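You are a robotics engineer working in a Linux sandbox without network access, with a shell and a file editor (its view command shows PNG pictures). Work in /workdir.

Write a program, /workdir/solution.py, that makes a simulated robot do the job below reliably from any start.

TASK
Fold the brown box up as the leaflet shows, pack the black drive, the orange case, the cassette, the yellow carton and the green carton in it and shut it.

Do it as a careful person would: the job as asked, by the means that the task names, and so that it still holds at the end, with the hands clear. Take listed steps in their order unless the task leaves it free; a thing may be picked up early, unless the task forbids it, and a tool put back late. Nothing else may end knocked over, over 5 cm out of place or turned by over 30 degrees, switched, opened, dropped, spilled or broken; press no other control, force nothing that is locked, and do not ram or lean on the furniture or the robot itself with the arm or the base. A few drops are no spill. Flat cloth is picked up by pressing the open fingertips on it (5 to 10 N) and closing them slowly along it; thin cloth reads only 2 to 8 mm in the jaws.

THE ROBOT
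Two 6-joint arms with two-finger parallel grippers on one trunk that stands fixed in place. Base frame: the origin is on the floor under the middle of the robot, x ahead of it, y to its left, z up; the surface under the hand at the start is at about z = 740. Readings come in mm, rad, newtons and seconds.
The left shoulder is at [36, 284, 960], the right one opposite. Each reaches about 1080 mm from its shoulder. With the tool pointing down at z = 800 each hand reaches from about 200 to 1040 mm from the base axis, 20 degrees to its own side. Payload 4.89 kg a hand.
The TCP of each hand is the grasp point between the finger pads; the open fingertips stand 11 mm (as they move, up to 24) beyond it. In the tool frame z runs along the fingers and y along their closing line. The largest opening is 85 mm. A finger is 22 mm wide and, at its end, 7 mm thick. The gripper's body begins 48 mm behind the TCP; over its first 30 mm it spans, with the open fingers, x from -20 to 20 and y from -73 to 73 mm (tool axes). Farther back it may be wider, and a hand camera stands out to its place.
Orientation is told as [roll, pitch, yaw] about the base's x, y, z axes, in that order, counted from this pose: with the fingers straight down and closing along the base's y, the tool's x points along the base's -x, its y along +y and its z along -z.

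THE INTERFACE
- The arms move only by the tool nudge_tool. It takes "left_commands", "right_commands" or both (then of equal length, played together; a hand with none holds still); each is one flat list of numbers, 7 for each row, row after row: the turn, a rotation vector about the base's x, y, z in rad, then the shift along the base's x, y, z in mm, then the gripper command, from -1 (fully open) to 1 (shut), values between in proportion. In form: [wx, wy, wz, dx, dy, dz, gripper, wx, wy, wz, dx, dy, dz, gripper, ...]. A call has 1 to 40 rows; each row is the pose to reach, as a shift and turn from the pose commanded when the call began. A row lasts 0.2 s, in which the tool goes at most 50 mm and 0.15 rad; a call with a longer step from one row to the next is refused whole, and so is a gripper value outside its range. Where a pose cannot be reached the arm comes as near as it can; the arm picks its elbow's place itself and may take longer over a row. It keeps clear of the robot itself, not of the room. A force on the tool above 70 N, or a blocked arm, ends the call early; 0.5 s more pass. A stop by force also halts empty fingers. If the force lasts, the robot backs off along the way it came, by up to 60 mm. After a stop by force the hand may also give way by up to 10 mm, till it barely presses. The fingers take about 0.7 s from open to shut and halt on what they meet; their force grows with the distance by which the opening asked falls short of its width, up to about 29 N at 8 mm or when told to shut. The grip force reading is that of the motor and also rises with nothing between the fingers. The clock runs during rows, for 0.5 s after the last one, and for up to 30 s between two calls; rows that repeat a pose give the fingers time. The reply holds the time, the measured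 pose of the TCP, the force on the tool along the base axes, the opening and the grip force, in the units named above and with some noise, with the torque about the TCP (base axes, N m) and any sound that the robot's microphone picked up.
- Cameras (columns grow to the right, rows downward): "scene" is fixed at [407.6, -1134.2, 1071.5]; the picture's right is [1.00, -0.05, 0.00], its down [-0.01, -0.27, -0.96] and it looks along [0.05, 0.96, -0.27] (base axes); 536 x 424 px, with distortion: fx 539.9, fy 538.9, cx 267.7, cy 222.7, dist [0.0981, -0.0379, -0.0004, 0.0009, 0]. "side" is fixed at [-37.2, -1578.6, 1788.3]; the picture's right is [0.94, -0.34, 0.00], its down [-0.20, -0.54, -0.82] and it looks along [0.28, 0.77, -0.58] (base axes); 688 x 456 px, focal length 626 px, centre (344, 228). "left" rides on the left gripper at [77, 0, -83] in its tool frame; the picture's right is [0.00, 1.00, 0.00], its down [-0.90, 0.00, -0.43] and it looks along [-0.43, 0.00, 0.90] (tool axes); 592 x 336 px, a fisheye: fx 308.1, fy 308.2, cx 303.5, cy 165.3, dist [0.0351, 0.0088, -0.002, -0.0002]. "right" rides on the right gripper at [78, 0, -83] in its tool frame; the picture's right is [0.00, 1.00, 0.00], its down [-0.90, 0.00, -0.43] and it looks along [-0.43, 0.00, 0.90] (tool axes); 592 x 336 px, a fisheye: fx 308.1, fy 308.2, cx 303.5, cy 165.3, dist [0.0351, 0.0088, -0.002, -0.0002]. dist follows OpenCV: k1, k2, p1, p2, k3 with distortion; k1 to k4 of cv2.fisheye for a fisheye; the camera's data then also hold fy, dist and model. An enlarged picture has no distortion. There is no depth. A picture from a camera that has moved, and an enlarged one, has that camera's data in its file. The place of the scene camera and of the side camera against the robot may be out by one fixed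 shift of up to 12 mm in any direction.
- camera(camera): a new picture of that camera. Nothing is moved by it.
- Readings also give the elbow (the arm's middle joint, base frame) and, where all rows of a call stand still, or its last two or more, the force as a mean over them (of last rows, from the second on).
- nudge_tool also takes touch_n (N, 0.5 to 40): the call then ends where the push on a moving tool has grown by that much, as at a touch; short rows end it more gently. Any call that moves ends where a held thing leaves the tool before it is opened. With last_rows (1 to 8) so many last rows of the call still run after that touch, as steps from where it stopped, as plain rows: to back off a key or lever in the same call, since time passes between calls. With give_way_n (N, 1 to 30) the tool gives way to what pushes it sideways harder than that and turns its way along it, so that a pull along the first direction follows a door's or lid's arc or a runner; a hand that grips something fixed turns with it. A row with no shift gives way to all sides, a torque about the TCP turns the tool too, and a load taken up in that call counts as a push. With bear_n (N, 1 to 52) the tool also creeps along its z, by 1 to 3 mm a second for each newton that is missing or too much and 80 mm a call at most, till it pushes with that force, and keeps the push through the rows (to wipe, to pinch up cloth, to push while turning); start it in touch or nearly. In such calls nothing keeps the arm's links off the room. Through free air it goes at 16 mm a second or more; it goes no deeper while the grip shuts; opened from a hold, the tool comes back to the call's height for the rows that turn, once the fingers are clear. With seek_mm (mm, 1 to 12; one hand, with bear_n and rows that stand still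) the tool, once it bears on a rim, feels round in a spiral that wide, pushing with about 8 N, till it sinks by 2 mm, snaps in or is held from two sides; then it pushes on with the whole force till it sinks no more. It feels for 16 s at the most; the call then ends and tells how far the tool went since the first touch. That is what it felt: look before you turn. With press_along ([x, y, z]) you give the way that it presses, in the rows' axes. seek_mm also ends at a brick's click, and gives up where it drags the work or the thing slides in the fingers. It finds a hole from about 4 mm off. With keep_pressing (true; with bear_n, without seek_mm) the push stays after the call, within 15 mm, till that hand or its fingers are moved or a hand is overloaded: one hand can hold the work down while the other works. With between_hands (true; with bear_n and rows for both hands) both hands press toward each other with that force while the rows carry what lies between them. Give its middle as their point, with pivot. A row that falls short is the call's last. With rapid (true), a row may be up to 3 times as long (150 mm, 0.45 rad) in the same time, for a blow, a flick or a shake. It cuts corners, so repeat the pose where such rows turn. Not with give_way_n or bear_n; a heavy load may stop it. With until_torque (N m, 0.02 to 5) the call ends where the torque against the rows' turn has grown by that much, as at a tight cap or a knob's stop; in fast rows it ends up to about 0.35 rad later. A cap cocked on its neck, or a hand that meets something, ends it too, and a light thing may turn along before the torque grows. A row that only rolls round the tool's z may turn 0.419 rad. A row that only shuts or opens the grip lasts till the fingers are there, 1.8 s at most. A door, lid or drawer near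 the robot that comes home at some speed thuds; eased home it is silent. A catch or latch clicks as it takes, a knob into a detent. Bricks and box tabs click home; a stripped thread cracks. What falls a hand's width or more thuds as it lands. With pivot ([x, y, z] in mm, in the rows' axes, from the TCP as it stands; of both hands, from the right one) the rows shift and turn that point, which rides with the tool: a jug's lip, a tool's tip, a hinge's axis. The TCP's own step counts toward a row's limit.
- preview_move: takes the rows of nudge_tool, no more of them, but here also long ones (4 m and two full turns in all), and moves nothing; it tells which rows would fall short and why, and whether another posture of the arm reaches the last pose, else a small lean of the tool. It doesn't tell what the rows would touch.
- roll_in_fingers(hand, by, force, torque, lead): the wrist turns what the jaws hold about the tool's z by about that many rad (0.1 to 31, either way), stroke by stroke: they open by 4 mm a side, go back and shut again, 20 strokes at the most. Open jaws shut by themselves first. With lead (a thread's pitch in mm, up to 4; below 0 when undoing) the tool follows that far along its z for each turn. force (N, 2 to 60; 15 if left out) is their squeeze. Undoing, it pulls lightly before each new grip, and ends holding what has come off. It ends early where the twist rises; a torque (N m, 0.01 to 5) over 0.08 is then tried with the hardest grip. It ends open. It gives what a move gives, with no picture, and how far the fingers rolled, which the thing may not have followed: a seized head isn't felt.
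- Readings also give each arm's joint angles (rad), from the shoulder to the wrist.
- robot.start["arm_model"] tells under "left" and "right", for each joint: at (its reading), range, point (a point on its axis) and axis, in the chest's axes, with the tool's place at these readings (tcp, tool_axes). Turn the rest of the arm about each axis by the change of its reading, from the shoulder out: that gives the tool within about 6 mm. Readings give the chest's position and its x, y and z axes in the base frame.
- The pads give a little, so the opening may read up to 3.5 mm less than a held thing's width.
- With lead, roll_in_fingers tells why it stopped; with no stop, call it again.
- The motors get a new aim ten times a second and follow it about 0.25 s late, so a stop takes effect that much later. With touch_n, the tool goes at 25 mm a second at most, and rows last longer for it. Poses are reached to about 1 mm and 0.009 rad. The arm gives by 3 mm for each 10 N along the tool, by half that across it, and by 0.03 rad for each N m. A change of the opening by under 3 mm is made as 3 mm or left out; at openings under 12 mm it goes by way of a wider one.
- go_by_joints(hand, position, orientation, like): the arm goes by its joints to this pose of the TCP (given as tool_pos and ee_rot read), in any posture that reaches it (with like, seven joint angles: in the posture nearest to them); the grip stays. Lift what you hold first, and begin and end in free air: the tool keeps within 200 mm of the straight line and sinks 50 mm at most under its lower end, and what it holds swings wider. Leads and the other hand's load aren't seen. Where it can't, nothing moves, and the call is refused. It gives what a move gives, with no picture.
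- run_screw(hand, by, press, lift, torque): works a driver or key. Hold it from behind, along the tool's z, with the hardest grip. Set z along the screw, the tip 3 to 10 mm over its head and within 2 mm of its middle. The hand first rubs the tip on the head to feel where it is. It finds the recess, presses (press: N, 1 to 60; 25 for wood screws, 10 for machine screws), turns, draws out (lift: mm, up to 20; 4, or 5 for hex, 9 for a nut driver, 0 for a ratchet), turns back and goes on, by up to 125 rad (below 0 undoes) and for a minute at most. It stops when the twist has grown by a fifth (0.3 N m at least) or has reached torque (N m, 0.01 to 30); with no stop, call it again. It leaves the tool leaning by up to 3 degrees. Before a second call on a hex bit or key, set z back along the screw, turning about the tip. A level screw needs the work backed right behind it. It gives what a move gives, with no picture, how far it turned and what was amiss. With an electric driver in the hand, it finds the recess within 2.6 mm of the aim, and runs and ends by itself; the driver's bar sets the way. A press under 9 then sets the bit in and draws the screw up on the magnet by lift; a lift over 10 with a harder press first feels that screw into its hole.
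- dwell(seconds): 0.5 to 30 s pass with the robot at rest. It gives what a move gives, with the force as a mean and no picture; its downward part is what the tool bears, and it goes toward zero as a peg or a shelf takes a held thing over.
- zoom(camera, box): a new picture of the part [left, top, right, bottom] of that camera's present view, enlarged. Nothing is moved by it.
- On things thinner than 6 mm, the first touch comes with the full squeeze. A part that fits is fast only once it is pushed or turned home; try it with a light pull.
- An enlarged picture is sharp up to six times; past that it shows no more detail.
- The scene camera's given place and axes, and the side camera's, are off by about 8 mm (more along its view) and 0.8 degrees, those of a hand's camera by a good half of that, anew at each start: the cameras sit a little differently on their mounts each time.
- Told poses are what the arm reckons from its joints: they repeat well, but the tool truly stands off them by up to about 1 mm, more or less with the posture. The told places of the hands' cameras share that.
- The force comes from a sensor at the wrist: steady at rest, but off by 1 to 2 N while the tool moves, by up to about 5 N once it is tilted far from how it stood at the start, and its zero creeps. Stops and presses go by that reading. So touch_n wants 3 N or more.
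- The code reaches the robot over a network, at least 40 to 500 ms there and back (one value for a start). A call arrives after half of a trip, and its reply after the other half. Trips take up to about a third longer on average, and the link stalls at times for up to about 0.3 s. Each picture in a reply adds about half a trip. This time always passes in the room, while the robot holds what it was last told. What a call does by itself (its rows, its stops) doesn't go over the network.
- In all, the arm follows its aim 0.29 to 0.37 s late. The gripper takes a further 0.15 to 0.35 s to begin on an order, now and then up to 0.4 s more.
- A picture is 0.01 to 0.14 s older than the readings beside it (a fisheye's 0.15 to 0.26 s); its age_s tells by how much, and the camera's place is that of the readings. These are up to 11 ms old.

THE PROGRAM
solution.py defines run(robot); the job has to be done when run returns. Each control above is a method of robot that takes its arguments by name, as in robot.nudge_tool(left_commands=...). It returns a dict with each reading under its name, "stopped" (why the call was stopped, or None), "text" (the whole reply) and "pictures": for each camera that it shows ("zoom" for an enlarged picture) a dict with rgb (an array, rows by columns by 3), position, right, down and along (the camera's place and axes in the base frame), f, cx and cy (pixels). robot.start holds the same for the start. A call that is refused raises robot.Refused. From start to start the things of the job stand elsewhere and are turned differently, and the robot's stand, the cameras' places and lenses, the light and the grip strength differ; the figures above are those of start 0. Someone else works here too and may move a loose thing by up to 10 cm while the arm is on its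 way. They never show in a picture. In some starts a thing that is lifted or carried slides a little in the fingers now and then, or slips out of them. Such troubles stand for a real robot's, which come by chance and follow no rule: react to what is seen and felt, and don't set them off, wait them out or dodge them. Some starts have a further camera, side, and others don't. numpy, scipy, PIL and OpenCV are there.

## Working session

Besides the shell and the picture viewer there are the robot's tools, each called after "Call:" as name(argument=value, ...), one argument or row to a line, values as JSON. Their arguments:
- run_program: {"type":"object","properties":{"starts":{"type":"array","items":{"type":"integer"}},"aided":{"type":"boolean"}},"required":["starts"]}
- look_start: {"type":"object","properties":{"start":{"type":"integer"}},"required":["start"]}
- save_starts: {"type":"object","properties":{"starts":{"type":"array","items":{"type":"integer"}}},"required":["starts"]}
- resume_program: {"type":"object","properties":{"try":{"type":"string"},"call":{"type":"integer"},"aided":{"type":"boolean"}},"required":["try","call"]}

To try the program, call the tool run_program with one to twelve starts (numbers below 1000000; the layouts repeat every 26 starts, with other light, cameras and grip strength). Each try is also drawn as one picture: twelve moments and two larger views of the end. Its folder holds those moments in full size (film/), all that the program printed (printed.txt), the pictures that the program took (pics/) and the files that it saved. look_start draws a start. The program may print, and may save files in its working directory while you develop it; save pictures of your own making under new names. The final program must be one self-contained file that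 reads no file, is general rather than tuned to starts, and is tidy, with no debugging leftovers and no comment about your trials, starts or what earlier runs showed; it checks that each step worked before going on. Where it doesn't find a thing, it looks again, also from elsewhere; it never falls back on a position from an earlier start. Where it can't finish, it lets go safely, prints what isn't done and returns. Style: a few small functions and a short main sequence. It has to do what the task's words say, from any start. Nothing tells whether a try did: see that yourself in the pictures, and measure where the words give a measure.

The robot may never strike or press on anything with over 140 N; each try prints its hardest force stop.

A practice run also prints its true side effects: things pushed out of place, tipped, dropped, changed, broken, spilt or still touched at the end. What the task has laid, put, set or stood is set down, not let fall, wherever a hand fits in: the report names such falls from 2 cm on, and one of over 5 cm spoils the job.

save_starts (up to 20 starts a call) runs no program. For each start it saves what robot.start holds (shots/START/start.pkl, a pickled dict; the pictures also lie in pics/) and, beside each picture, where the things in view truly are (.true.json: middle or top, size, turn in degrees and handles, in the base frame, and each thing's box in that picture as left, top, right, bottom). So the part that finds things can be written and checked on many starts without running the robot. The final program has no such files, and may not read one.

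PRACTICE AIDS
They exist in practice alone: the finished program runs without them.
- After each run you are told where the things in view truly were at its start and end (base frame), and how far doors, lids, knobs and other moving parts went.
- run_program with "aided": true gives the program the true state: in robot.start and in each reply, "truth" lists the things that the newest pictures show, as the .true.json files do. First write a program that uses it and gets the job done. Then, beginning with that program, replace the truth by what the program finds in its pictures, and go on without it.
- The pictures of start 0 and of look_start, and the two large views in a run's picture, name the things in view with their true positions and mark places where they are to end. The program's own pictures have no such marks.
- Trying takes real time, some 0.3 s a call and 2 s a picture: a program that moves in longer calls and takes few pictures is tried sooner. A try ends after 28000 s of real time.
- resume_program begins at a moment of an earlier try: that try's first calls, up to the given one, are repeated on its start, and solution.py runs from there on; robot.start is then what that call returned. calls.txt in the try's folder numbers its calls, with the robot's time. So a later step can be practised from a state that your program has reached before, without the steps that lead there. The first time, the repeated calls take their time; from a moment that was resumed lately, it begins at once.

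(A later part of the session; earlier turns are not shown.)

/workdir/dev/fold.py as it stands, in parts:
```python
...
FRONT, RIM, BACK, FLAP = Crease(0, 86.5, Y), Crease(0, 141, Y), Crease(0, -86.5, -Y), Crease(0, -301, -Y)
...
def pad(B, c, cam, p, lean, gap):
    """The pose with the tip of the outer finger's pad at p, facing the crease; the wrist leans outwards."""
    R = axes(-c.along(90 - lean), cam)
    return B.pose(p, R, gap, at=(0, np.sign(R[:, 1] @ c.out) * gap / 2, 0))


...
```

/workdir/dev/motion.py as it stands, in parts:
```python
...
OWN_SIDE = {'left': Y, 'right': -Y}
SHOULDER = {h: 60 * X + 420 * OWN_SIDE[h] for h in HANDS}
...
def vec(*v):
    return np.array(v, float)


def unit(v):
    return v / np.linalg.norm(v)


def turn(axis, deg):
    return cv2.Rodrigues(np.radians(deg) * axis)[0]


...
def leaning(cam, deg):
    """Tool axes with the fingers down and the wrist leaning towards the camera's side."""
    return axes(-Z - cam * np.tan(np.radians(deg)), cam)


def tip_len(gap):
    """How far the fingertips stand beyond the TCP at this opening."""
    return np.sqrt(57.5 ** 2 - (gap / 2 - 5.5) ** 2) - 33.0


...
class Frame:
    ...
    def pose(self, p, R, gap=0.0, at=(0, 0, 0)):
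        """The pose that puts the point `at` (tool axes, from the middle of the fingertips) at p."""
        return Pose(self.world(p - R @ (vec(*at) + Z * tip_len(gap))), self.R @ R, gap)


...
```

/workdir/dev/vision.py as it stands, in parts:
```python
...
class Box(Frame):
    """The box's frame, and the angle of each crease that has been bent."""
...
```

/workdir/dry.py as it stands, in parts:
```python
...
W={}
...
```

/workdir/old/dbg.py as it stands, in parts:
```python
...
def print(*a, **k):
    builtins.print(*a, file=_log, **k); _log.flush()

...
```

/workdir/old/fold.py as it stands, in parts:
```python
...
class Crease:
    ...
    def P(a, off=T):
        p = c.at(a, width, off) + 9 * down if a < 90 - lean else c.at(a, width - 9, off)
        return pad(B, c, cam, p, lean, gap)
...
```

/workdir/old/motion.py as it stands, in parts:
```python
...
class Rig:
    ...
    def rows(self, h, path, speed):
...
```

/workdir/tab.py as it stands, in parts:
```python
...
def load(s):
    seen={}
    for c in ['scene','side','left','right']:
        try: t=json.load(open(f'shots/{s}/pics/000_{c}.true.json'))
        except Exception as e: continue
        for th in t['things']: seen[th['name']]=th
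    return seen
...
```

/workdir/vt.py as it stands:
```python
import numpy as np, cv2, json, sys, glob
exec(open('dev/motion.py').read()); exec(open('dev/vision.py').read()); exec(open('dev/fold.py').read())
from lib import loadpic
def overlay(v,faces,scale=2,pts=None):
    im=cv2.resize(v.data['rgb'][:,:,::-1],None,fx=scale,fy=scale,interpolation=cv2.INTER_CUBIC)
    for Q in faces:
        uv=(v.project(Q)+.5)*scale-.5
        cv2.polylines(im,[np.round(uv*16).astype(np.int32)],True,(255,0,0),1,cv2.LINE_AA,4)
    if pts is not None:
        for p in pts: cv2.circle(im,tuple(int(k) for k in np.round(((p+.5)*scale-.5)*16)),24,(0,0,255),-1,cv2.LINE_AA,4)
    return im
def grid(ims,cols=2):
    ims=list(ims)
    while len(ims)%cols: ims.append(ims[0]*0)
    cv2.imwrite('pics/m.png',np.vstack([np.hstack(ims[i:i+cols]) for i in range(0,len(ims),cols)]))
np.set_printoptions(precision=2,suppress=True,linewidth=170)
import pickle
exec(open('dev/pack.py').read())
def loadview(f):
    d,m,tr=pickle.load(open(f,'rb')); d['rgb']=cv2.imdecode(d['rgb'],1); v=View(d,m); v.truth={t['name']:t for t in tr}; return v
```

View /workdir/runs/033_start43/film.png

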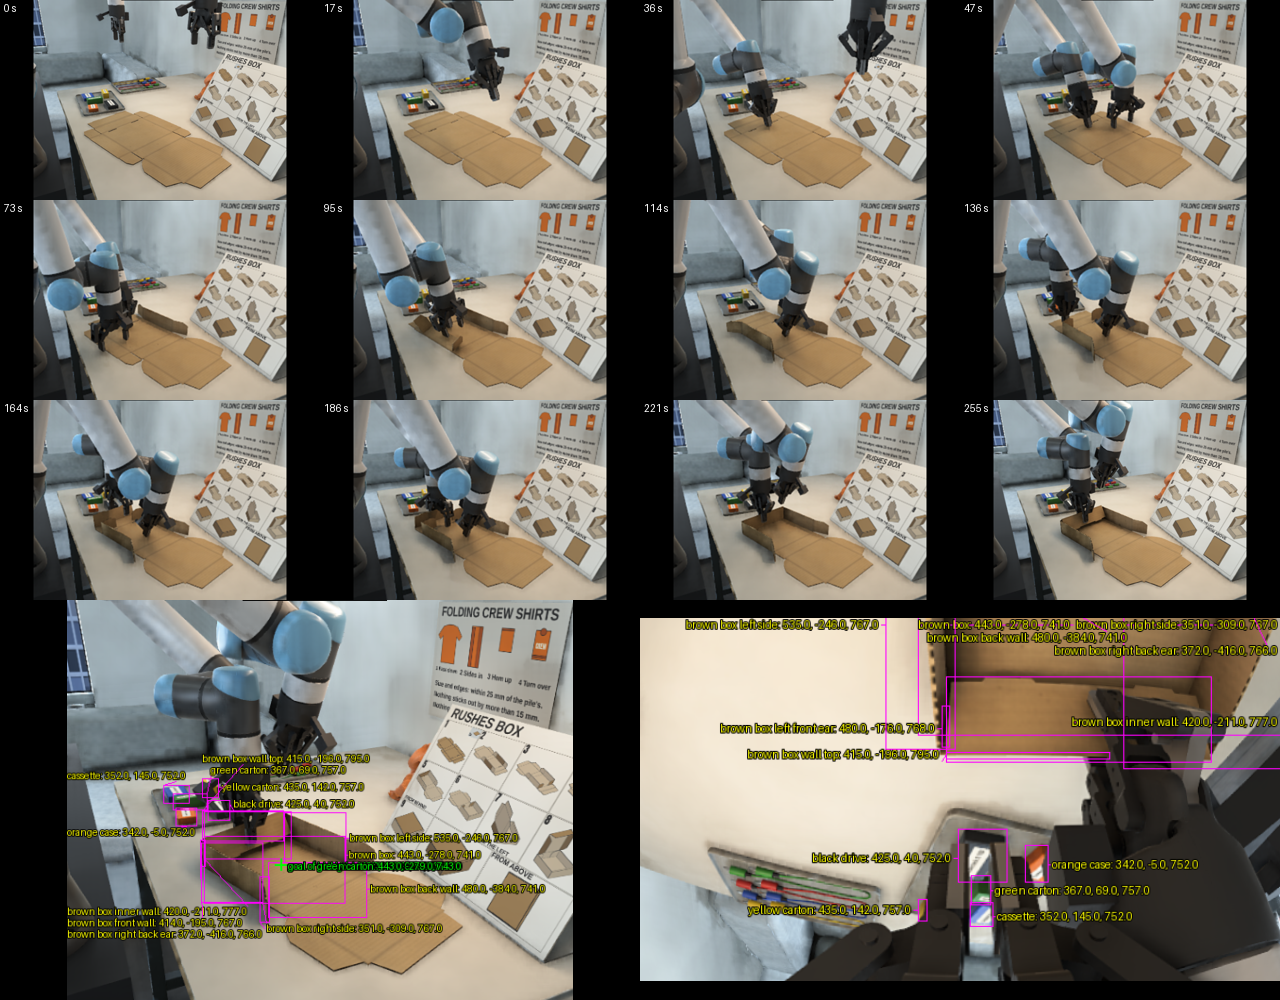

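```bash
cd /workdir && cat dry.py; ls shots | head -30; python3 - <<'E'
import pickle, glob, numpy as np
np.set_printoptions(precision=3, suppress=True)
s=pickle.load(open(sorted(glob.glob('shots/*/start.pkl'))[0],'rb'))
print(s.keys())
import pprint; pprint.pprint(s['arm_model'], width=170)
E
grep -n "lock_tabs\|roll_in" runs/033_start43/log.txt | head -20 | cut -c1-200; grep -n HEARD runs/033_start43/log.txt | head -5 | cut -c1-220
```

```text
"""Dry run: the program's moves against a model of the arms' reach, with the truth for vision."""
exec(open('vt.py').read()); exec(open('dev/close.py').read())
from tab import load
def margins(h,P):
    w=P.p-242*P.R[:,2]; d=(w-SHOULDER[h])[:2]; r=np.hypot(*d)
    a=np.arctan2(d[1],d[0])+OWN_SIDE[h][1]*np.arcsin(min(1,133/r)); u=vec(np.cos(a),np.sin(a),0); n=np.cross(Z,u)
    z5=unit(np.cross(P.R[:,2],n)); z5*=np.sign(z5@u)
    p4=w-100*z5-SHOULDER[h]-960*Z; ru=p4@u
    far=821-np.hypot(ru,p4[2]); near=np.hypot(ru,max(0,p4[2]-50))-143
    half=45+18*P.gap/85
    body=min((P.p+P.R@vec(i*20,j*half,-30))[0] for i in(-1,1) for j in(-1,1))-(175 if P.p[2]<830 else 0)
    return far,near,body
class Fake:
    def __init__(s): s.now={h+k:v for h in HANDS for k,v in(('_tool_pos',[600,300*OWN_SIDE[h][1],1000]),('_ee_rot',[0,0,0]),('_finger_gap',85),('_contact_force',[0,0,0]))}
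    def dwell(s,**k): return s.now
    def camera(s,camera): return {'pictures':{camera:None}}
W={}
def move(s,h,*path,speed=240,rest=0,**o):
    f=sys._getframe(1); via=''
    while f.f_code.co_name in('travel','lift','bear','look','see'): via='/'+f.f_code.co_name; f=f.f_back
    rows=[s.aim[h]]
    for g in path: rows+=rows[-1].steps_to(g,240)
    for q in rows[1:]:
        for k,m in zip(('far','near','body'),margins(h,q)):
            key=f.f_code.co_name+via+':'+h[0]+':'+k; W[key]=min(W.get(key,99),m)
    s.aim[h]=rows[-1]; s.now['left_finger_gap']=CUR.width if CUR else 0
    return False
Rig.move=move; Rig.resync=lambda s,h:None
_View=View; CUR=None
def track_box(v,B,watch):
    for n in watch: B.folds[n]={'front':88,'back':30,'flap':40,'lid':91}.get(n,88)
    return True
_prise=prise
def prise(*a): _prise(*a); return True
def spot_box(v,f): return 1,TRUE
def fit(v,l,m,p,*a): return np.array(p,float),1
def spot_thing(v,th,near):
    global CUR; CUR=th; return 1,AT[th.name]
_lower=lower
def lower(rig,th,frame,lean): AT[th.name]=frame; return _lower(rig,th,frame,lean)
_best=best_place
def best_place(B,room,fingers,work):
    F=_best(B,room,fingers,work)
    pts=B.local(np.concatenate(B.faces()))[:,:2]; pts=pts[(pts[:,0]>-50)|(pts[:,1]>100)]
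    if np.linalg.norm(F.world((0,-200,0))-B.world((0,-200,0)))<5:
        LOG.append(f"[{B.o[0]:.0f},{B.o[1]:.0f},{B.yaw:.0f} o{room(B.world(pts@(X,Y))).min():.0f} f{room(B.world(np.array(fingers)@(X,Y))).min():.0f} s{max(strain(h,B.world(np.array(work[h])@(X,Y))).max() for h in HANDS):.0f}]")
        SN.append([f.copy() for f in B.faces()])
    return F
class Dummy:
    def __init__(s,*a): pass
    def cardness(s,f=None): return None
ims=[]; _map=map_room; map_room=lambda *a:None
for s in map(int,sys.argv[1:]) if sys.argv[1:] else range(26):
    t=load(s); b=t['brown box']; TRUE=(*b['centre'][:2],b['yaw']%360-180); W.clear(); LOG=[]; SN=[]
    AT={th.name:Frame(*t[th.name]['centre'][:2],t[th.name]['yaw']+90,744) for th in THINGS}
    fs=sorted(glob.glob(f'runs/*_start{s}/view*survey*.pkl'))[-7:]
    View=_View; room=_map(Box(*TRUE),[loadview(f) for f in fs]) if fs else lambda p:np.full(len(p),99.)
    View=Dummy; rig=Rig(Fake()); B,_=survey(rig); fold(rig,B,room); [pack(rig,B,th,B.world((0,300,0))) for th in THINGS]; shut(rig,B)
    print(s,'' if fs else '(no map)',*LOG,{k:round(v) for k,v in W.items() if v<4})
    if fs:
        g=level(TABLE,3); im=cv2.cvtColor(np.uint8(255*(room(g.reshape(-1,3)[:32000*1]) [0]>-1))*np.ones(g.shape[:2],np.uint8),8)
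        for i in range(len(g)): im[i][room(g[i])<1]=0
        for faces,col in zip(SN,((0,160,255),(0,200,0),(255,0,0))):
            for f in faces: cv2.polylines(im,[np.round((f[:,1::-1]-(-800,100))/3).astype(np.int32)],True,col)
        im=im[::-1,::-1][40:,60:400].copy(); cv2.putText(im,str(s),(3,20),0,.7,(0,0,255),2); ims.append(im)
if ims: grid(ims,4)
0
1
10
11
12
13
14
15
16
17
18
19
2
20
21
22
23
24
25
3
4
5
6
7
8
9
dict_keys(['stopped', 'text', 't', 'left_tool_pos', 'left_ee_rot', 'left_contact_force', 'left_moment', 'left_finger_gap', 'left_grip_force', 'left_joint angles', 'left_elbow', 'right_tool_pos', 'right_ee_rot', 'right_contact_force', 'right_moment', 'right_finger_gap', 'right_grip_force', 'right_joint angles', 'right_elbow', 'chest position', 'chest axes', 'pictures', 'arm_model'])
{'left': {'at': [0.17087, 0.43633, 0.0, 1.46433, 1.90031, 1.57115, 0.17157],
          'axis': [[0.0, 0.0, -1.0],
                   [0.1701, 0.9854, 0.0],
                   [0.0, 0.0, 0.0],
                   [0.1701, 0.9854, 0.0],
                   [-0.1701, -0.9854, 0.0],
                   [0.9854, -0.1701, -0.0003],
                   [0.0003, -0.0003, 1.0]],
          'point': [[60.0, 420.0, 0.0],
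                    [36.5, 284.0, 0.0],
                    [36.5, 284.0, 0.0],
                    [235.8, 382.6, 385.2],
                    [601.2, 319.5, 258.2],
                    [579.6, 194.3, 258.2],
                    [678.2, 177.3, 158.2]],
          'range': [[-2.96706, 2.96706], [-1.65806, 1.95477], [0.0, 0.0], [0.03491, 2.86234], [-1.15192, 4.76475], [-2.96706, 2.96706], [-3.05433, 3.05433]],
          'slides': [False, False, False, False, False, False, False],
          'tcp': [678.1, 177.4, 16.1],
          'tool_axes': [[-1.0, -0.0006, 0.0003], [-0.0006, 1.0, 0.0003], [-0.0003, 0.0003, -1.0]]},
 'right': {'at': [-0.13561, 0.40701, 0.0, 1.46625, 1.87361, 1.57097, -0.13526],
           'axis': [[0.0, 0.0, 1.0],
                    [0.1352, 0.9908, 0.0],
                    [0.0, 0.0, 0.0],
                    [0.1352, 0.9908, 0.0],
                    [-0.1352, -0.9908, 0.0],
                    [-0.9908, 0.1352, -0.0004],
                    [0.0004, -0.0001, -1.0]],
           'point': [[60.0, -420.0, 0.0],
                     [78.7, -283.3, 0.0],
                     [78.7, -283.3, 0.0],
                     [227.6, -435.8, 390.3],
                     [598.4, -486.4, 273.5],
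                     [615.6, -360.5, 273.5],
                     [714.7, -374.1, 173.6]],
           'range': [[-2.96706, 2.96706], [-1.65806, 1.95477], [0.0, 0.0], [0.03491, 2.86234], [-1.15192, 4.76475], [-2.96706, 2.96706], [-3.05433, 3.05433]],
           'slides': [False, False, False, False, False, False, False],
           'tcp': [714.8, -374.1, 31.5],
           'tool_axes': [[-1.0, 0.0003, -0.0004], [0.0003, 1.0, -0.0001], [0.0004, -0.0001, -1.0]]}}
86:#91 204s roll_in L [-10.5  97.1  28.2] F[-0.   0.9 -0.6] g85 
87:#92 206s roll_in L [-10.8  51.8  59.8] F[ 0.9  3.7 -3.4] g85 fr=88
88:#93 208s roll_in L [-10.3  65.7  52.4] F[-1.3  2.7 -0.7] g52 
89:#94 209s roll_in L [-10.3  68.5  42.5] F[0.8 1.5 0.8] g43 in=102
90:#95 212s roll_in L [-10.3  70.8  34.7] F[-0.2 -0.6  1.2] g35 in=119
91:#96 213s roll_in L [-10.1  74.   31.1] F[-1.1 -2.7  9.1] g28 ri=12 in=125
92:#97 215s roll_in L [-10.   77.8  27.5] F[ 0.1 -3.9  9.8] g20 ri=28 s+=86
93:#98 217s roll_in L [-9.8 81.4 23.8] F[-0.3 -5.7  4. ] g13 ri=46
94:#99 218s lock_tabs R [  0.1 -34.2  64.3] F[ 0.6  0.2 -0.5] g0 ri=51 OFF 12
97:#101 223s lock_tabs R [75.7 74.5 77.7] F[ 0.7 -0.7 -0.4] g0 ri=54 in=121 s-=88
104:#108 229s lock_tabs R [75.9 74.3 70.3] F[ 0.4 -0.  -0.4] g0 
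111:#115 236s lock_tabs R [75.6 73.3 62.5] F[ 0.2  0.6 -0.1] g0 
114:#116 236s lock_tabs R [75.7 73.3 62.5] F[ 0.5  0.5 -0.3] g0 
95:    HEARD right hand out of reach, approached as far as the arm can: row 9 (row 9: the arm would meet the other arm; short by 9.0 mm and 0.0 rad)
96:    HEARD right hand out of reach, approached as far as the arm can: row 1 (row 1: the arm would meet the other arm; short by 15.0 mm and 0.0 rad)
98:    HEARD right hand out of reach, approached as far as the arm can: row 1 (row 1: the arm would meet the robot's body; short by 0.0 mm and 0.0 rad)
99:    HEARD right hand out of reach, approached as far as the arm can: row 1 (row 1: the arm would meet the robot's body; short by 0.0 mm and 0.0 rad)
100:    HEARD right hand out of reach, approached as far as the arm can: row 1 (row 1: the arm would meet the robot's body; short by 2.0 mm and 0.0 rad)
```

```bash
cd /workdir && cat vt.py | head -30 && cat > arms.py <<'E'
"""Capsule model of the two UR5e arms, for offline clearance checks."""
def capsules(h,P):
    z=P.R[:,2]; w3=P.p-242*z; S=SHOULDER[h]+960*Z; d=(w3-S)[:2]; r=np.hypot(*d); sg=OWN_SIDE[h][1]
    a=np.arctan2(d[1],d[0])+sg*np.arcsin(min(1,134/r)); u=vec(np.cos(a),np.sin(a),0); n=-sg*np.cross(Z,u)   # n: inwards
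    z5=unit(np.cross(z,n)); z5*=np.sign(z5@u)
    w2=w3-100*z5; w1=w2-127*n; q=vec((w1-S)@u,w1[2]-S[2]); L=min(np.linalg.norm(q),816.9)
    e=np.arctan2(q[1],q[0])+np.arccos(np.clip((425**2+L*L-392**2)/(2*425*L),-1,1))
    up=np.cos(e)*u+np.sin(e)*Z; el=S+7*n+425*up
    t=lambda *p:P.p+P.R@vec(*p); hy=18+P.gap*0.42
    return {'upper':(S+138*n,S+138*n+400*up,50),'elbow':(el+20*n,el+140*n,55),'fore':(el,w1,38),
            'w1':(w1-20*n,w1+120*n,40),'w2':(w2-10*z5,w2+110*z5,40),'w3':(w3-20*z,w3+150*z,40),
            'knuckle':(t(0,-hy,-55),t(0,hy,-55),20),'cam':(t(40,0,-100),t(80,0,-95),18),
            'f1':(t(0,-hy,-50),t(0,-P.gap/2-3,tip_len(P.gap)-8),11),'f2':(t(0,hy,-50),t(0,P.gap/2+3,tip_len(P.gap)-8),11)}
_s=np.linspace(0,1,24)[:,None]
def clearance(L,R):
    A,C=capsules('left',L),capsules('right',R)
    pa=np.array([a+_s*(b-a) for a,b,_ in A.values()]); ra=np.array([c[2] for c in A.values()])
    c0=np.array([c[0] for c in C.values()]); dc=np.array([c[1]-c[0] for c in C.values()]); rc=np.array([c[2] for c in C.values()])
    v=pa[:,:,None]-c0; s=np.clip((v*dc).sum(-1)/(dc*dc).sum(-1),0,1)
    D=np.linalg.norm(v-s[...,None]*dc,axis=-1).min(1)-ra[:,None]-rc
    i,j=np.unravel_index(D.argmin(),D.shape)
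    return D[i,j],list(A)[i]+'/'+list(C)[j]
E
python3 - <<'E'
s=open('/workdir/dry.py').read()
s=s.replace("from tab import load","from tab import load\nexec(open('arms.py').read()); C={}")
s=s.replace("    s.aim[h]=rows[-1];","""    for q in rows[1:]:
        c=clearance(*((q,s.aim['right']) if h=='left' else (s.aim['left'],q))); key=f.f_code.co_name+via+':'+h[0]
        C[key]=min(C.get(key,(999,'')),c)
    s.aim[h]=rows[-1];""")
s=s.replace("W.clear();","W.clear(); C.clear();")
s=s.replace("fs=sorted(glob.glob(f'runs/*_start{s}/view*survey*.pkl'))[-7:]","fs=sorted(glob.glob(f'runs/*_start{s}/view*survey*.pkl')+glob.glob(f'runs/*_start{s+26}/view*survey*.pkl'))[-7:]")
s=s.replace("{k:round(v) for k,v in W.items() if v<4})","{k:round(v) for k,v in W.items() if v<4},'\\n     ARMS',' '.join(f'{k}={v[0]:.0f}({v[1]})' for k,v in C.items() if v[0]<float(os.environ.get('LIM',22))),flush=True)")
s="import os\n"+s
open('/workdir/dry.py','w').write(s)
E
nproc; time (for g in "0 1 2 3 4 5 6" "7 8 9 10 11 12" "13 14 15 16 17 18" "19 20 21 22 23 24 25"; do python3 dry.py $g > /tmp/dry_$(echo $g | cut -d' ' -f1).txt 2>&1 & done; wait); cat /tmp/dry_0.txt /tmp/dry_7.txt /tmp/dry_13.txt /tmp/dry_19.txt | cut -c1-330
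```

```text
import numpy as np, cv2, json, sys, glob
exec(open('dev/motion.py').read()); exec(open('dev/vision.py').read()); exec(open('dev/fold.py').read())
from lib import loadpic
def overlay(v,faces,scale=2,pts=None):
    im=cv2.resize(v.data['rgb'][:,:,::-1],None,fx=scale,fy=scale,interpolation=cv2.INTER_CUBIC)
    for Q in faces:
        uv=(v.project(Q)+.5)*scale-.5
        cv2.polylines(im,[np.round(uv*16).astype(np.int32)],True,(255,0,0),1,cv2.LINE_AA,4)
    if pts is not None:
        for p in pts: cv2.circle(im,tuple(int(k) for k in np.round(((p+.5)*scale-.5)*16)),24,(0,0,255),-1,cv2.LINE_AA,4)
    return im
def grid(ims,cols=2):
    ims=list(ims)
    while len(ims)%cols: ims.append(ims[0]*0)
    cv2.imwrite('pics/m.png',np.vstack([np.hstack(ims[i:i+cols]) for i in range(0,len(ims),cols)]))
np.set_printoptions(precision=2,suppress=True,linewidth=170)
import pickle
exec(open('dev/pack.py').read())
def loadview(f):
    d,m,tr=pickle.load(open(f,'rb')); d['rgb']=cv2.imdecode(d['rgb'],1); v=View(d,m); v.truth={t['name']:t for t in tr}; return v
2
0  [416,-280,-23 o14 f37 s0] [491,-214,-28 o42 f34 s0] [521,-207,-13 o9 f39 s0] {} 
     ARMS lock_tabs/lift:r=14(w3/knuckle) lock_tabs:r=14(w3/knuckle) lock_tabs:l=14(w3/knuckle)
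1  [431,-196,-8 o30 f15 s0] [473,-162,-12 o32 f16 s0] [488,-162,-5 o24 f87 s0] {} 
     ARMS lock_tabs/lift:r=14(w3/knuckle) lock_tabs:r=14(w3/knuckle) lock_tabs:l=14(w3/knuckle)
2  [406,-130,-20 o20 f17 s0] [427,-115,-14 o57 f26 s1] [454,-100,1 o18 f98 s0] {} 
     ARMS lock_tabs/lift:r=14(w3/knuckle) lock_tabs:r=14(w3/knuckle) lock_tabs:l=14(w3/knuckle)
3  [439,-144,3 o44 f30 s0] [454,-137,4 o29 f20 s0] [454,-137,4 o61 f87 s0] {} 
     ARMS lock_tabs/lift:r=14(w3/knuckle) lock_tabs:r=14(w3/knuckle) lock_tabs:l=14(w3/knuckle)
4  [400,-164,10 o9 f35 s0] [424,-104,-8 o50 f16 s1] [445,-95,3 o27 f77 s0] {} 
     ARMS lock_tabs/lift:r=14(w3/knuckle) lock_tabs:r=14(w3/knuckle) lock_tabs:l=14(w3/knuckle)
5  [465,-231,-1 o9 f15 s0] [492,-195,-10 o32 f16 s1] [498,-195,-7 o52 f79 s0] {} 
     ARMS lock_tabs/lift:r=14(w3/knuckle) lock_tabs:r=14(w3/knuckle) lock_tabs:l=14(w3/knuckle)
6  [463,-257,-34 o25 f76 s0] [502,-238,-31 o62 f79 s0] [538,-232,-18 o114 f82 s0] {} 
     ARMS lock_tabs/lift:r=14(w3/knuckle) lock_tabs:r=14(w3/knuckle) lock_tabs:l=14(w3/knuckle)
7  [561,-144,-5 o27 f16 s0] [561,-144,-5 o45 f25 s0] [561,-144,-5 o83 f119 s0] {} 
     ARMS lock_tabs/lift:r=14(w3/knuckle) lock_tabs:r=14(w3/knuckle) lock_tabs:l=14(w3/knuckle)
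8  [605,-164,9 o9 f13 s0] [593,-164,5 o40 f16 s0] [593,-164,5 o71 f65 s0] {} 
     ARMS lock_tabs/lift:r=14(w3/knuckle) lock_tabs:r=14(w3/knuckle) lock_tabs:l=14(w3/knuckle)
9  [457,-200,20 o7 f61 s0] [457,-200,20 o38 f37 s0] [457,-200,20 o59 f44 s0] {} 
     ARMS lock_tabs/lift:r=14(w3/knuckle) lock_tabs:r=3(w2/w2) lock_tabs:l=3(w2/w2)
10  [411,-205,-10 o16 f16 s0] [459,-157,-20 o79 f45 s0] [486,-150,-5 o63 f54 s1] {} 
     ARMS lock_tabs/lift:r=14(w3/knuckle) lock_tabs:r=14(w3/knuckle) lock_tabs:l=14(w3/knuckle)
11  [509,-100,-7 o24 f16 s0] [509,-100,-7 o65 f36 s0] [509,-100,-7 o83 f110 s0] {} 
     ARMS lock_tabs/lift:r=14(w3/knuckle) lock_tabs:r=14(w3/knuckle) lock_tabs:l=14(w3/knuckle)
12  [439,-263,-4 o48 f39 s0] [496,-203,-12 o47 f16 s1] [505,-203,-9 o50 f75 s0] {} 
     ARMS lock_tabs/lift:r=14(w3/knuckle) lock_tabs:r=14(w3/knuckle) lock_tabs:l=14(w3/knuckle)
13  [510,-197,2 o32 f15 s0] [510,-197,2 o57 f31 s0] [510,-197,2 o81 f93 s0] {} 
     ARMS lock_tabs/lift:r=14(w3/knuckle) lock_tabs:r=14(w3/knuckle) lock_tabs:l=14(w3/knuckle)
14  [461,-249,-6 o35 f21 s0] [500,-210,-13 o48 f16 s1] [509,-210,-10 o40 f89 s0] {} 
     ARMS lock_tabs/lift:r=14(w3/knuckle) lock_tabs:r=14(w3/knuckle) lock_tabs:l=14(w3/knuckle)
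15  [446,-259,8 o23 f26 s1] [485,-192,-1 o36 f18 s1] [485,-192,-1 o71 f63 s0] {} 
     ARMS lock_tabs/lift:r=14(w3/knuckle) lock_tabs:r=9(w2/w2) lock_tabs:l=9(w2/w2)
16  [411,-184,12 o26 f33 s0] [459,-142,2 o25 f16 s0] [459,-142,2 o62 f97 s0] {} 
     ARMS lock_tabs/lift:r=14(w3/knuckle) lock_tabs:r=14(w3/knuckle) lock_tabs:l=14(w3/knuckle)
17  [441,-282,19 o10 f21 s15] [492,-224,1 o35 f17 s1] [492,-224,1 o74 f62 s0] {'prise/travel:r:near': 4, 'prise:r:near': 3, 'push_over:r:near': 1} 
     ARMS lock_tabs/lift:r=5(w3/w2) lock_tabs:r=-8(w3/w2) lock_tabs:l=-8(w3/w2)
18  [492,-125,-22 o14 f18 s0] [492,-125,-22 o77 f65 s0] [516,-118,-17 o58 f93 s0] {} 
     ARMS lock_tabs/lift:r=14(w3/knuckle) lock_tabs:r=14(w3/knuckle) lock_tabs:l=14(w3/knuckle)
19  [409,-236,-8 o22 f16 s3] [457,-155,-20 o48 f17 s0] [496,-143,-8 o9 f19 s1] {} 
     ARMS lock_tabs/lift:r=14(w3/knuckle) lock_tabs:r=14(w3/knuckle) lock_tabs:l=14(w3/knuckle)
20  [459,-237,-1 o25 f15 s0] [495,-201,-9 o40 f16 s1] [498,-201,-7 o60 f78 s0] {} 
     ARMS lock_tabs/lift:r=14(w3/knuckle) lock_tabs:r=14(w3/knuckle) lock_tabs:l=14(w3/knuckle)
21  [539,-125,-19 o13 f47 s0] [539,-125,-19 o63 f74 s0] [539,-125,-19 o63 f74 s0] {} 
     ARMS lock_tabs/lift:r=14(w3/knuckle) lock_tabs:r=14(w3/knuckle) lock_tabs:l=14(w3/knuckle)
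22  [419,-161,-16 o12 f46 s0] [443,-136,-17 o100 f69 s1] [470,-121,-2 o54 f72 s1] {} 
     ARMS lock_tabs/lift:r=14(w3/knuckle) lock_tabs:r=14(w3/knuckle) lock_tabs:l=14(w3/knuckle)
23 (no map) [406,-204,6 o99 f99 s3] [454,-186,16 o99 f99 s1] [454,-186,16 o99 f99 s0] {} 
     ARMS lock_tabs/lift:r=14(w3/knuckle) lock_tabs:r=14(w3/knuckle) lock_tabs:l=14(w3/knuckle)
24  [403,-224,-25 o33 f105 s0] [475,-185,-24 o55 f68 s1] [508,-182,-10 o41 f79 s0] {} 
     ARMS lock_tabs/lift:r=14(w3/knuckle) lock_tabs:r=14(w3/knuckle) lock_tabs:l=14(w3/knuckle)
25  [588,-209,18 o6 f40 s0] [579,-211,14 o19 f15 s0] [579,-211,14 o49 f73 s3] {} 
     ARMS lock_tabs/lift:r=13(w3/w2) lock_tabs:r=3(w2/w2) lock_tabs:l=3(w2/w2)
real	0m29.362s
user	0m55.187s
sys	0m1.093s
```

```bash
cd /workdir && cat > /tmp/scan.py <<'E'
exec(open('vt.py').read()); exec(open('arms.py').read())
boxes=[(441,-282,19),(457,-200,20),(588,-209,18),(446,-259,8),(441,-300,27),(416,-280,-23),(463,-257,-34),(406,-130,-20),(605,-164,9)]
for lean in (22,26,30,34):
  for az in (-15,0,15,30):
    out=[]
    for b in boxes:
        B=Box(*b); L=pad(B,FRONT,-X,vec(-10,88,21),0,12)
        R=B.pose(vec(76,83,54),leaning(turn(Z,az)@-Y,lean))
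        c=clearance(L,R); out.append(f'{c[0]:4.0f} {c[1]:10s}')
    print(lean,az,*out)
E
python3 /tmp/scan.py; grep -h "lock_tabs" runs/033_start35/log.txt runs/033_start41/log.txt | cut -c1-160; grep -h -A1 -B1 "click" runs/033_start35/log.txt | head
```

```text
22 -15  -14 w2/w2        -3 w2/w2        -3 w2/w2         2 w2/w2       -27 w2/w2         5 w3/w3         5 w3/w3         5 w3/w3         5 w3/w3     
22 0  -14 w2/w2        -2 w2/w2        -3 w2/w2         4 w2/w2       -27 w3/w2        14 w3/knuckle   14 w3/knuckle   14 w3/knuckle   14 w3/knuckle
22 15  -13 w2/w2        -3 w2/w2        -4 w2/w2         3 w2/w2       -23 w3/w2        23 w3/knuckle   23 w3/knuckle   23 w3/knuckle   14 w2/w2     
22 30   -8 w3/w2        -1 w2/w2        -2 w2/w2         3 w2/w2       -14 w3/w2        32 w3/knuckle   32 w3/knuckle   32 w3/knuckle   12 w2/w2     
26 -15   -1 w2/w2         7 w3/knuckle    7 w3/knuckle    7 w3/knuckle  -16 w2/w2         7 w3/knuckle    7 w3/knuckle    7 w3/knuckle    7 w3/knuckle
26 0   -3 w2/w2        11 w2/w2        10 w2/w2        17 w2/w2       -16 w2/w2        17 w3/knuckle   17 w3/knuckle   17 w3/knuckle   17 w3/knuckle
26 15   -1 w2/w2         9 w2/w2         8 w2/w2        15 w2/w2        -9 w2/w2        27 w3/knuckle   27 w3/knuckle   27 w3/knuckle   27 w3/knuckle
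26 30    6 w2/w2        12 w2/w2        11 w2/w2        16 w2/w2         2 w3/w2        36 w3/knuckle   36 w3/knuckle   36 w3/knuckle   25 w2/w2     
30 -15    8 w3/knuckle    8 w3/knuckle    8 w3/knuckle    8 w3/knuckle   -5 w2/w2         8 w3/knuckle    8 w3/knuckle    8 w3/knuckle    8 w3/knuckle
30 0    8 w2/w2        20 w3/knuckle   20 w3/knuckle   20 w3/knuckle   -5 w2/w2        20 w3/knuckle   20 w3/knuckle   20 w3/knuckle   20 w3/knuckle
30 15   11 w2/w2        21 w2/w2        21 w2/w2        26 w2/w2         4 w2/w2        31 w3/knuckle   31 w3/knuckle   31 w3/knuckle   31 w3/knuckle
30 30   20 w2/w2        26 w2/w2        25 w2/w2        29 w2/w2        18 w2/w2        41 w3/knuckle   41 w3/knuckle   41 w3/knuckle   38 w2/w2     
34 -15   10 w3/knuckle   10 w3/knuckle   10 w3/knuckle   10 w3/knuckle    6 w2/w2        10 w3/knuckle   10 w3/knuckle   10 w3/knuckle   10 w3/knuckle
34 0   19 w2/w2        23 w3/knuckle   23 w3/knuckle   23 w3/knuckle    7 w2/w2        23 w3/knuckle   23 w3/knuckle   23 w3/knuckle   23 w3/knuckle
34 15   24 w2/w2        34 w2/w2        34 w2/w2        34 w3/knuckle   18 w2/w2        34 w3/knuckle   34 w3/knuckle   34 w3/knuckle   34 w3/knuckle
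34 30   35 w2/w2        40 w2/w2        39 w2/w2        42 w2/w2        33 w2/w2        45 w3/knuckle   45 w3/knuckle   45 w3/knuckle   45 w3/knuckle
#99 226s lock_tabs R [ -0.3 -34.6  63.9] F[-0.3 -0.1 -0.8] g0 ri=50 e++=90 OFF 12
#100 228s lock_tabs R [76.1 82.4 66.4] F[ 0.7 -3.8  0.5] g0 ri=54 in=122
#101 231s lock_tabs R [76.6 83.1 56.6] F[-3.7 -1.2 16.1] g0 ri=58
#103 234s lock_tabs R [77.  82.6 54.2] F[-7.7 -2.5 29.8] g0 ri=84 in=96 s+=89
#104 237s lock_tabs R [77.3 82.1 52.7] F[-11.8  -2.1  46. ] g0 ri=94 in=86 s-=90
#105 239s lock_tabs L [-10.4  84.   21.6] F[ 0.5 -0.1 -0.1] g30 
#106 241s lock_tabs R [76.5 82.9 63.6] F[-0.2 -2.1 -3.9] g0  OFF 19
#107 243s lock_tabs R [   0.2 -120.   141.8] F[-0.4 -0.8 -0.8] g0 
#108 244s lock_tabs L [ -9.6  84.  121.2] F[-0.1 -0.4 -0.4] g30 
#107 266s lock_tabs R [ -0.1 -34.2  63.6] F[-0.2 -0.3 -1.1] g0 ri=52 OFF 12
#108 269s lock_tabs R [76.2 81.7 66.4] F[ 0.5 -4.  -0.5] g0 ri=55 in=121
#109 273s lock_tabs R [76.6 82.6 56.9] F[-3.  -0.8 15.8] g0 
#111 276s lock_tabs R [76.9 81.9 53.4] F[-8.  -4.3 27.5] g0 ri=81 in=99 s+=89 s-=89
#112 279s lock_tabs R [77.4 81.8 51.6] F[-11.   -5.8  45.7] g0 ri=95 in=86
#113 282s lock_tabs L [-9.9 83.9 22.3] F[ 0.9  0.5 -0.3] g30 
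#114 283s lock_tabs R [77.2 82.8 62.9] F[-0.6 -2.5 -3.6] g0  OFF 19
#115 285s lock_tabs R [   0.5 -119.7  141.2] F[-0.8  0.2 -1. ] g0 
#116 287s lock_tabs L [ -9.1  83.6 121.9] F[0.1 0.1 0.3] g30 
    STOP stopped in row 4 (left hand): the held thing left the tool; the commanded pose is now the measured one
    HEARD heard: click, click
#103 234s lock_tabs R [77.  82.6 54.2] F[-7.7 -2.5 29.8] g0 ri=84 in=96 s+=89
```

```bash
cd /workdir && for s in 31 36 40 41 42 46 48; do echo "== $s"; grep -A1 STOP runs/033_start$s/log.txt | grep -A1 STOP | grep -v "^--" | grep -A1 "STOP" | awk '/STOP/{s=$0; getline; if (s !~ /held thing/ || $0 ~ /lower|take/) print substr(s,1,110) "\n" substr($0,1,150)}'; done; echo; grep -E "SPOT| lower | bring " runs/033_start36/log.txt | cut -c1-150
```

```text
== 31
    STOP stopped in row 13 (left hand): the force on the tool changed by as much as was asked; the commanded p
#255 565s lower L [43.1 -2.5 12.6] F[-0.3  0.6  1.2] g50  thing [44.3 -2.2 12. ] yaw 0 tilt 1
== 36
    STOP stopped in row 6 (left hand): the held thing left the tool; the commanded pose is now the measured on
#255 557s lower L [42.8 -2.6 68.4] F[-0.6  0.4  0. ] g38  thing [  5.  291.6  12. ] yaw 14 tilt 0
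    STOP stopped in row 9 (left hand): the force on the tool changed by as much as was asked; the commanded po
#263 572s take L [  5.1 290.   30.9] F[0.2 0.6 0.4] g62  thing [  5.  291.6  12. ] yaw 14 tilt 0
    STOP stopped in row 13 (left hand): the force on the tool changed by as much as was asked; the commanded p
#323 683s lower L [34.8 50.5 19.6] F[-0.6 -0.1  0.8] g68  thing [34.8 51.3 17. ] yaw -1 tilt 1
== 40
    STOP stopped in row 11 (left hand): the force on the tool changed by as much as was asked; the commanded p
#249 580s take L [-175.9  267.    20.4] F[0.3 0.2 0.4] g62  thing [-206.2  269.2   12. ] yaw 85 tilt 0
== 41
    STOP stopped in row 13 (left hand): the force on the tool changed by as much as was asked; the commanded p
#246 610s lower L [43.3 -2.1 11. ] F[ 0.4 -0.6  0.3] g50  thing [44.6 -2.2 12. ] yaw -0 tilt 1
== 42
    STOP stopped in row 13 (left hand): the force on the tool changed by as much as was asked; the commanded p
#226 550s lower L [-35.6 -44.6  10.6] F[-0.3  0.6  1.8] g40  thing [-35.  -44.8  11. ] yaw 90 tilt 0
== 46
    STOP stopped in row 13 (left hand): the force on the tool changed by as much as was asked; the commanded p
#231 549s lower L [-36.1 -45.   13.3] F[-0.3 -0.1  0.5] g40  thing [-36.2 -46.   12. ] yaw 90 tilt 0
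    STOP stopped in row 13 (left hand): the force on the tool changed by as much as was asked; the commanded p
#247 583s lower L [42.8 -2.5 11.1] F[ 0.  -0.1  0.4] g50  thing [42.8 -3.4 12. ] yaw 0 tilt 0
== 48
    STOP stopped in row 13 (left hand): the force on the tool changed by as much as was asked; the commanded p
#215 531s lower L [-45.5  12.4   8.2] F[-0.  -1.1  1.7] g46  thing [-44.6  13.   12. ] yaw -0 tilt 0
    STOP stopped in row 13 (left hand): the force on the tool changed by as much as was asked; the commanded p
#265 640s lower L [ 35.3 -52.3  18.5] F[ 0.5 -0.9  0.9] g68  thing [ 34.9 -52.6  17. ] yaw -0 tilt 0

  SPOT#215 black drive q0.84 0.84 0.88  err [0.1 1.2] 0.6 z752 tilt 0
  SPOT#217 black drive q0.88 0.73 0.90  err [-1.  -1.6] 0.1 z752 tilt 0
#222 492s lower L [-45.3  12.6  70. ] F[-0.6  0.  -0.8] g46 ba=24 thing [-44.   12.6  74. ] yaw 0 tilt 1
#223 495s lower L [-44.5  12.4   8.1] F[-0.4  0.3 -0.5] g46  thing [-44.   12.6  12. ] yaw 0 tilt 1
#224 497s bring L [-44.5  12.5   9.7] F[-0.5  0.3  0.3] g54  thing [-44.   12.6  11. ] yaw 0 tilt 0
#225 498s bring L [-44.7  12.6  79.4] F[-0.   0.1 -0.5] g54  thing [-44.   12.6  11. ] yaw 0 tilt 0
  SPOT#227 black drive q0.94 0.95 0.69  err [-0.7  2.3] 0.8 z751 tilt 0
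  SPOT#231 orange case q0.88 0.88 1.00  err [0.5 0.4] 0.4 z752 tilt 0
  SPOT#233 orange case q1.02 0.87 0.81  err [-0.2 -0.7] -0.4 z752 tilt 0
#238 525s lower L [-35.6 -45.4  70.1] F[-0.4  0.1 -0.4] g40  thing [-35.7 -44.7  75. ] yaw 89 tilt 0
#239 528s lower L [-35.5 -45.4   8.4] F[-0.5  0.1  0. ] g40  thing [-35.7 -44.7  13. ] yaw 89 tilt 0
#240 530s bring L [-35.5 -45.3   9.6] F[-0.3  0.1  0.1] g48  thing [-35.7 -44.7  11. ] yaw 89 tilt 0
#241 531s bring L [-36.  -45.1  79.4] F[-1.  -0.3 -0.5] g48  thing [-35.7 -44.7  11. ] yaw 89 tilt 0
  SPOT#243 orange case q0.90 0.75 0.88  err [-1.1 -0.7] 2.1 z751 tilt 0
  SPOT#247 cassette q0.77 0.77 0.83  err [0.5 0.4] 0.4 z752 tilt 0
  SPOT#249 cassette q0.96 0.81 0.87  err [-0.5 -1. ] 0.4 z752 tilt 0
#255 557s lower L [42.8 -2.6 68.4] F[-0.6  0.4  0. ] g38  thing [  5.  291.6  12. ] yaw 14 tilt 0
#256 559s bring L [42.9 -2.5 69.6] F[-0.5  0.3  0.4] g46  thing [  5.  291.6  12. ] yaw 14 tilt 0
#257 560s bring L [ 42.8  -2.4 139.6] F[ 0.1 -0.2 -0.1] g46  thing [  5.  291.6  12. ] yaw 14 tilt 0
  SPOT#259 cassette q0.84 0.84 0.96  err [ 0.4 -0.9] 0.8 z752 tilt 0
  SPOT#261 cassette q0.91 0.76 0.85  err [-0.5 -1.1] 0.4 z752 tilt 0
#266 576s bring L [  5.1 290.8  52.1] F[-0.8  0.1 -0.1] g46  thing [  4.2 300.6  12. ] yaw 9 tilt 0
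#267 577s bring L [  4.4 291.  122.8] F[-1.1 -0.7 -1.2] g46  thing [  4.2 300.6  12. ] yaw 9 tilt 0
  SPOT#269 cassette q0.98 0.83 0.97  err [0.1 0.2] 0.6 z752 tilt 0
  SPOT#271 cassette q0.97 0.82 0.88  err [ 0.2 -0.1] 0.5 z752 tilt 0
#276 593s lower L [  1.6 332.7  70.3] F[-0.5  0.4 -0.6] g72  thing [  1.1 333.4  75. ] yaw 15 tilt 1
#277 596s lower L [  1.9 332.7   8.7] F[-0.9  0.3  0. ] g72  thing [  1.1 333.4  13. ] yaw 15 tilt 1
#278 598s bring L [  2.  332.7  11.7] F[-1.   0.3  0.4] g81  thing [  1.1 333.4  12. ] yaw 15 tilt 0
#279 599s bring L [  1.  333.1  81.1] F[-1.1  0.5 -0.4] g81  thing [  1.1 333.4  12. ] yaw 15 tilt 0
  SPOT#281 cassette q0.99 0.84 0.87  err [0.9 0.9] 0.2 z752 tilt 0
  SPOT#283 cassette q0.94 0.79 0.87  err [ 0.2 -1. ] 0.2 z752 tilt 0
#288 616s lower L [42.7 -2.4 70.2] F[-0.3  0.6 -0.4] g50  thing [42.7 -2.1 74. ] yaw 0 tilt 0
#289 619s lower L [43.8 -2.6  8.3] F[-0.8 -0.1 -0.3] g50  thing [42.7 -2.1 12. ] yaw 0 tilt 0
#290 621s bring L [43.7 -2.6  9.9] F[-0.9  0.   0.2] g58  thing [42.7 -2.1 11. ] yaw 0 tilt 0
#291 622s bring L [43.5 -2.5 79.7] F[-0.4  0.5 -0.1] g58  thing [42.7 -2.1 11. ] yaw 0 tilt 0
  SPOT#293 cassette q0.95 0.80 0.83  err [1.1 1.2] -0.7 z751 tilt 0
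  SPOT#297 yellow carton q0.52 0.52 0.77 NOT FOUND err [ 0.9 -1.5] 0.3 z757 tilt 0
  SPOT#299 yellow carton q0.66 0.66 1.00  err [ 1.2 -2.1] -0.1 z757 tilt 0
  SPOT#301 yellow carton q1.02 0.87 1.00  err [ 0.6 -0.2] 0.3 z757 tilt 0
#306 648s lower L [ 35.  -52.1  80.6] F[-0.   0.3  0.3] g68  thing [ 34.7 -52.   80. ] yaw 0 tilt 1
#307 652s lower L [ 35.3 -52.   18.4] F[-0.9 -0.3  0.1] g68  thing [ 34.7 -52.   18. ] yaw 0 tilt 1
#308 653s bring L [ 35.2 -52.1  21.1] F[-0.7  0.2  0.1] g77  thing [ 34.7 -52.   16. ] yaw 0 tilt 0
#309 655s bring L [ 34.8 -51.8  91.5] F[-0.   0.3  0.4] g77  thing [ 34.7 -52.   16. ] yaw 0 tilt 0
  SPOT#311 yellow carton q0.82 0.67 0.60  err [-0.7 -0.9] -2.7 z756 tilt 0
  SPOT#315 green carton q0.76 0.76 1.00  err [0.7 0.5] 0.3 z757 tilt 0
  SPOT#317 green carton q0.94 0.79 0.91  err [ 0.8 -1.1] 0.2 z757 tilt 0
#322 680s lower L [35.  50.6 80. ] F[-0.6  0.1 -0.3] g68  thing [34.8 51.3 79. ] yaw -1 tilt 1
#323 683s lower L [34.8 50.5 19.6] F[-0.6 -0.1  0.8] g68  thing [34.8 51.3 17. ] yaw -1 tilt 1
#324 685s bring L [34.8 50.5 22.3] F[-0.4  0.2  0.7] g77  thing [34.8 51.3 16. ] yaw 0 tilt 0
#325 686s bring L [34.8 50.4 92.6] F[-0.8 -0.4 -0.9] g77  thing [34.8 51.3 16. ] yaw 0 tilt 0
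  SPOT#327 green carton q0.91 0.76 0.81  err [-0.2 -0.2] -0.5 z756 tilt 0
```

```bash
cd /workdir && grep -n -B12 -A22 "^#249" runs/033_start40/log.txt | cut -c1-170 | cut -d- -f2- | grep -v SEE; echo ======; for s in 31 38; do grep -E "SPOT" runs/033_start$s/log.txt | cut -c1-100 | awk '{print $1,$2,$3,$4}' | tr '\n' ';'; echo; done
```

```text
#238 562s find L [-40.4 -21.5 202.5] F[-1.1  0.2 -1.1] g0 
  SPOT#239 orange case q0.90 0.75 1.00  err [-1.4 -0.7] 0.9 z751 tilt 0
#240 566s see L [ 19.9  30.3 178. ] F[-0.7 -0.2 -0.9] g0 
#242 570s find L [-158.5  438.1  202.2] F[-0.6  0.8 -0.9] g0 
  SPOT#243 cassette q0.53 0.53 0.61 NOT FOUND err [ 0.6 -1.4] 0.3 z752 tilt 0
#244 572s find L [-124.8  389.6  202.3] F[-0.2 -0.4 -0.9] g0 
  SPOT#245 cassette q0.92 0.92 0.93  err [ 0.5 -1.3] 0.6 z752 tilt 0
#246 575s take L [-175.6  266.2  128.7] F[-0.3 -0.  -0.5] g85  thing [-176.4  267.5   12. ] yaw 84 tilt 0
  SPOT#247 cassette q1.07 0.92 0.89  err [ 0.2 -0.1] 0.6 z752 tilt 0
#248 577s take L [-176.5  267.3   62.2] F[-0.2 -1.1 -0.9] g62  thing [-176.4  267.5   12. ] yaw 84 tilt 0
    STOP stopped in row 11 (left hand): the force on the tool changed by as much as was asked; the commanded pose now lies on the row's line, as far along as t
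175.9  267.    20.4] F[0.3 0.2 0.4] g62  thing [-206.2  269.2   12. ] yaw 85 tilt 0
#250 582s take L [-175.6  266.7   20.2] F[-0.6  0.6  7. ] g39  thing [-194.7  267.2   12. ] yaw 85 tilt 0
#251 583s take L [-176.4  267.3   40.8] F[-0.1  0.2 -1.3] g38  thing [-194.7  267.2   12. ] yaw 85 tilt 0
#252 585s bring L [-176.3  267.3   41.9] F[-0.1  0.2 -1.4] g46  thing [-194.7  267.2   12. ] yaw 85 tilt 0
#253 586s bring L [-176.   267.3  112. ] F[-1.1  0.1 -0.9] g46  thing [-194.7  267.2   12. ] yaw 85 tilt 0
#254 588s find L [-180.5  289.6  202.3] F[-1.2  0.3 -0.6] g0 
  SPOT#255 cassette q1.09 0.94 0.91  err [-0.2 -0.1] 0.2 z752 tilt 0
#256 591s take L [-195.   267.   128.1] F[-0.1 -0.1 -0.7] g85  thing [-194.7  267.2   12. ] yaw 85 tilt 0
  SPOT#257 cassette q1.08 0.93 0.89  err [ 0.2 -0.2] 0.0 z752 tilt 0
#258 593s take L [-194.4  266.9   61.4] F[-0.1  0.4 -0.8] g62  thing [-194.7  267.2   12. ] yaw 85 tilt 0
#259 596s take L [-194.3  266.8   11. ] F[-0.9  0.1 -0.6] g62  thing [-194.7  267.2   12. ] yaw 85 tilt 0
#260 598s take L [-194.4  266.8    8.5] F[-1.1 -0.  -0.4] g50  thing [-194.7  267.2   12. ] yaw 85 tilt 0
#261 599s take L [-194.9  266.9   33.2] F[ 0.2  0.6 -1.4] g50  thing [-194.7  267.2   37. ] yaw 85 tilt 0
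#262 603s lower L [43.5 -1.6 69.8] F[-0.7  0.1 -1.4] g50  thing [42.7 -2.  74. ] yaw 0 tilt 0
#263 607s lower L [43.2 -1.7  7.5] F[-0.4 -0.4 -1.2] g50  thing [42.7 -2.  12. ] yaw 0 tilt 0
#264 608s bring L [43.3 -1.7  9.3] F[-0.3 -0.5 -1. ] g58  thing [42.7 -2.  11. ] yaw 0 tilt 0
#265 610s bring L [43.  -1.7 79.4] F[-0.6 -0.  -1.5] g58  thing [42.7 -2.  11. ] yaw 0 tilt 0
#266 614s find L [ 39.1  21.4 202.3] F[-0.5  0.4 -0.2] g0 
  SPOT#267 cassette q0.91 0.76 0.85  err [0.  0.9] 0.2 z751 tilt 0
#268 618s see L [ 19.9  29.9 177.7] F[ 0.2  0.1 -1.2] g0 
#270 622s find L [-179.6  289.7  201.7] F[-0.5  0.5 -1.1] g0 
  SPOT#271 yellow carton q0.79 0.79 1.00  err [-0.7 -2. ] -0.0 z757 tilt 0
======
SPOT#215 black drive q0.63;SPOT#217 black drive q0.99;SPOT#227 black drive q0.97;SPOT#231 orange case q0.77;SPOT#233 orange case q1.04;SPOT#243 orange case q0.89;SPOT#247 cassette q0.87 0.87;SPOT#249 cassette q0.99 0.84;SPOT#259 cassette q0.95 0.80;SPOT#263 yellow carton q0.46;SPOT#265 yellow carton q0.10;SPOT#267 yellow carton q0.82;SPOT#269 yellow carton q1.00;SPOT#279 yellow carton q0.85;SPOT#283 green carton q0.72;SPOT#285 green carton q1.07;SPOT#293 green carton q0.90;SPOT#295 green carton q1.05;SPOT#305 green carton q0.93;
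SPOT#207 black drive q0.83;SPOT#209 black drive q0.98;SPOT#219 black drive q0.95;SPOT#223 orange case q0.49;SPOT#225 orange case q0.00;SPOT#227 orange case q0.90;SPOT#229 orange case q1.04;SPOT#239 orange case q0.87;SPOT#243 cassette q0.84 0.89;SPOT#245 cassette q0.98 0.83;SPOT#255 cassette q0.94 0.79;SPOT#259 yellow carton q0.77;SPOT#261 yellow carton q1.02;SPOT#271 yellow carton q0.84;SPOT#275 green carton q0.65;SPOT#277 green carton q1.03;SPOT#285 green carton q0.74;SPOT#287 green carton q1.07;SPOT#297 green carton q0.87;
```

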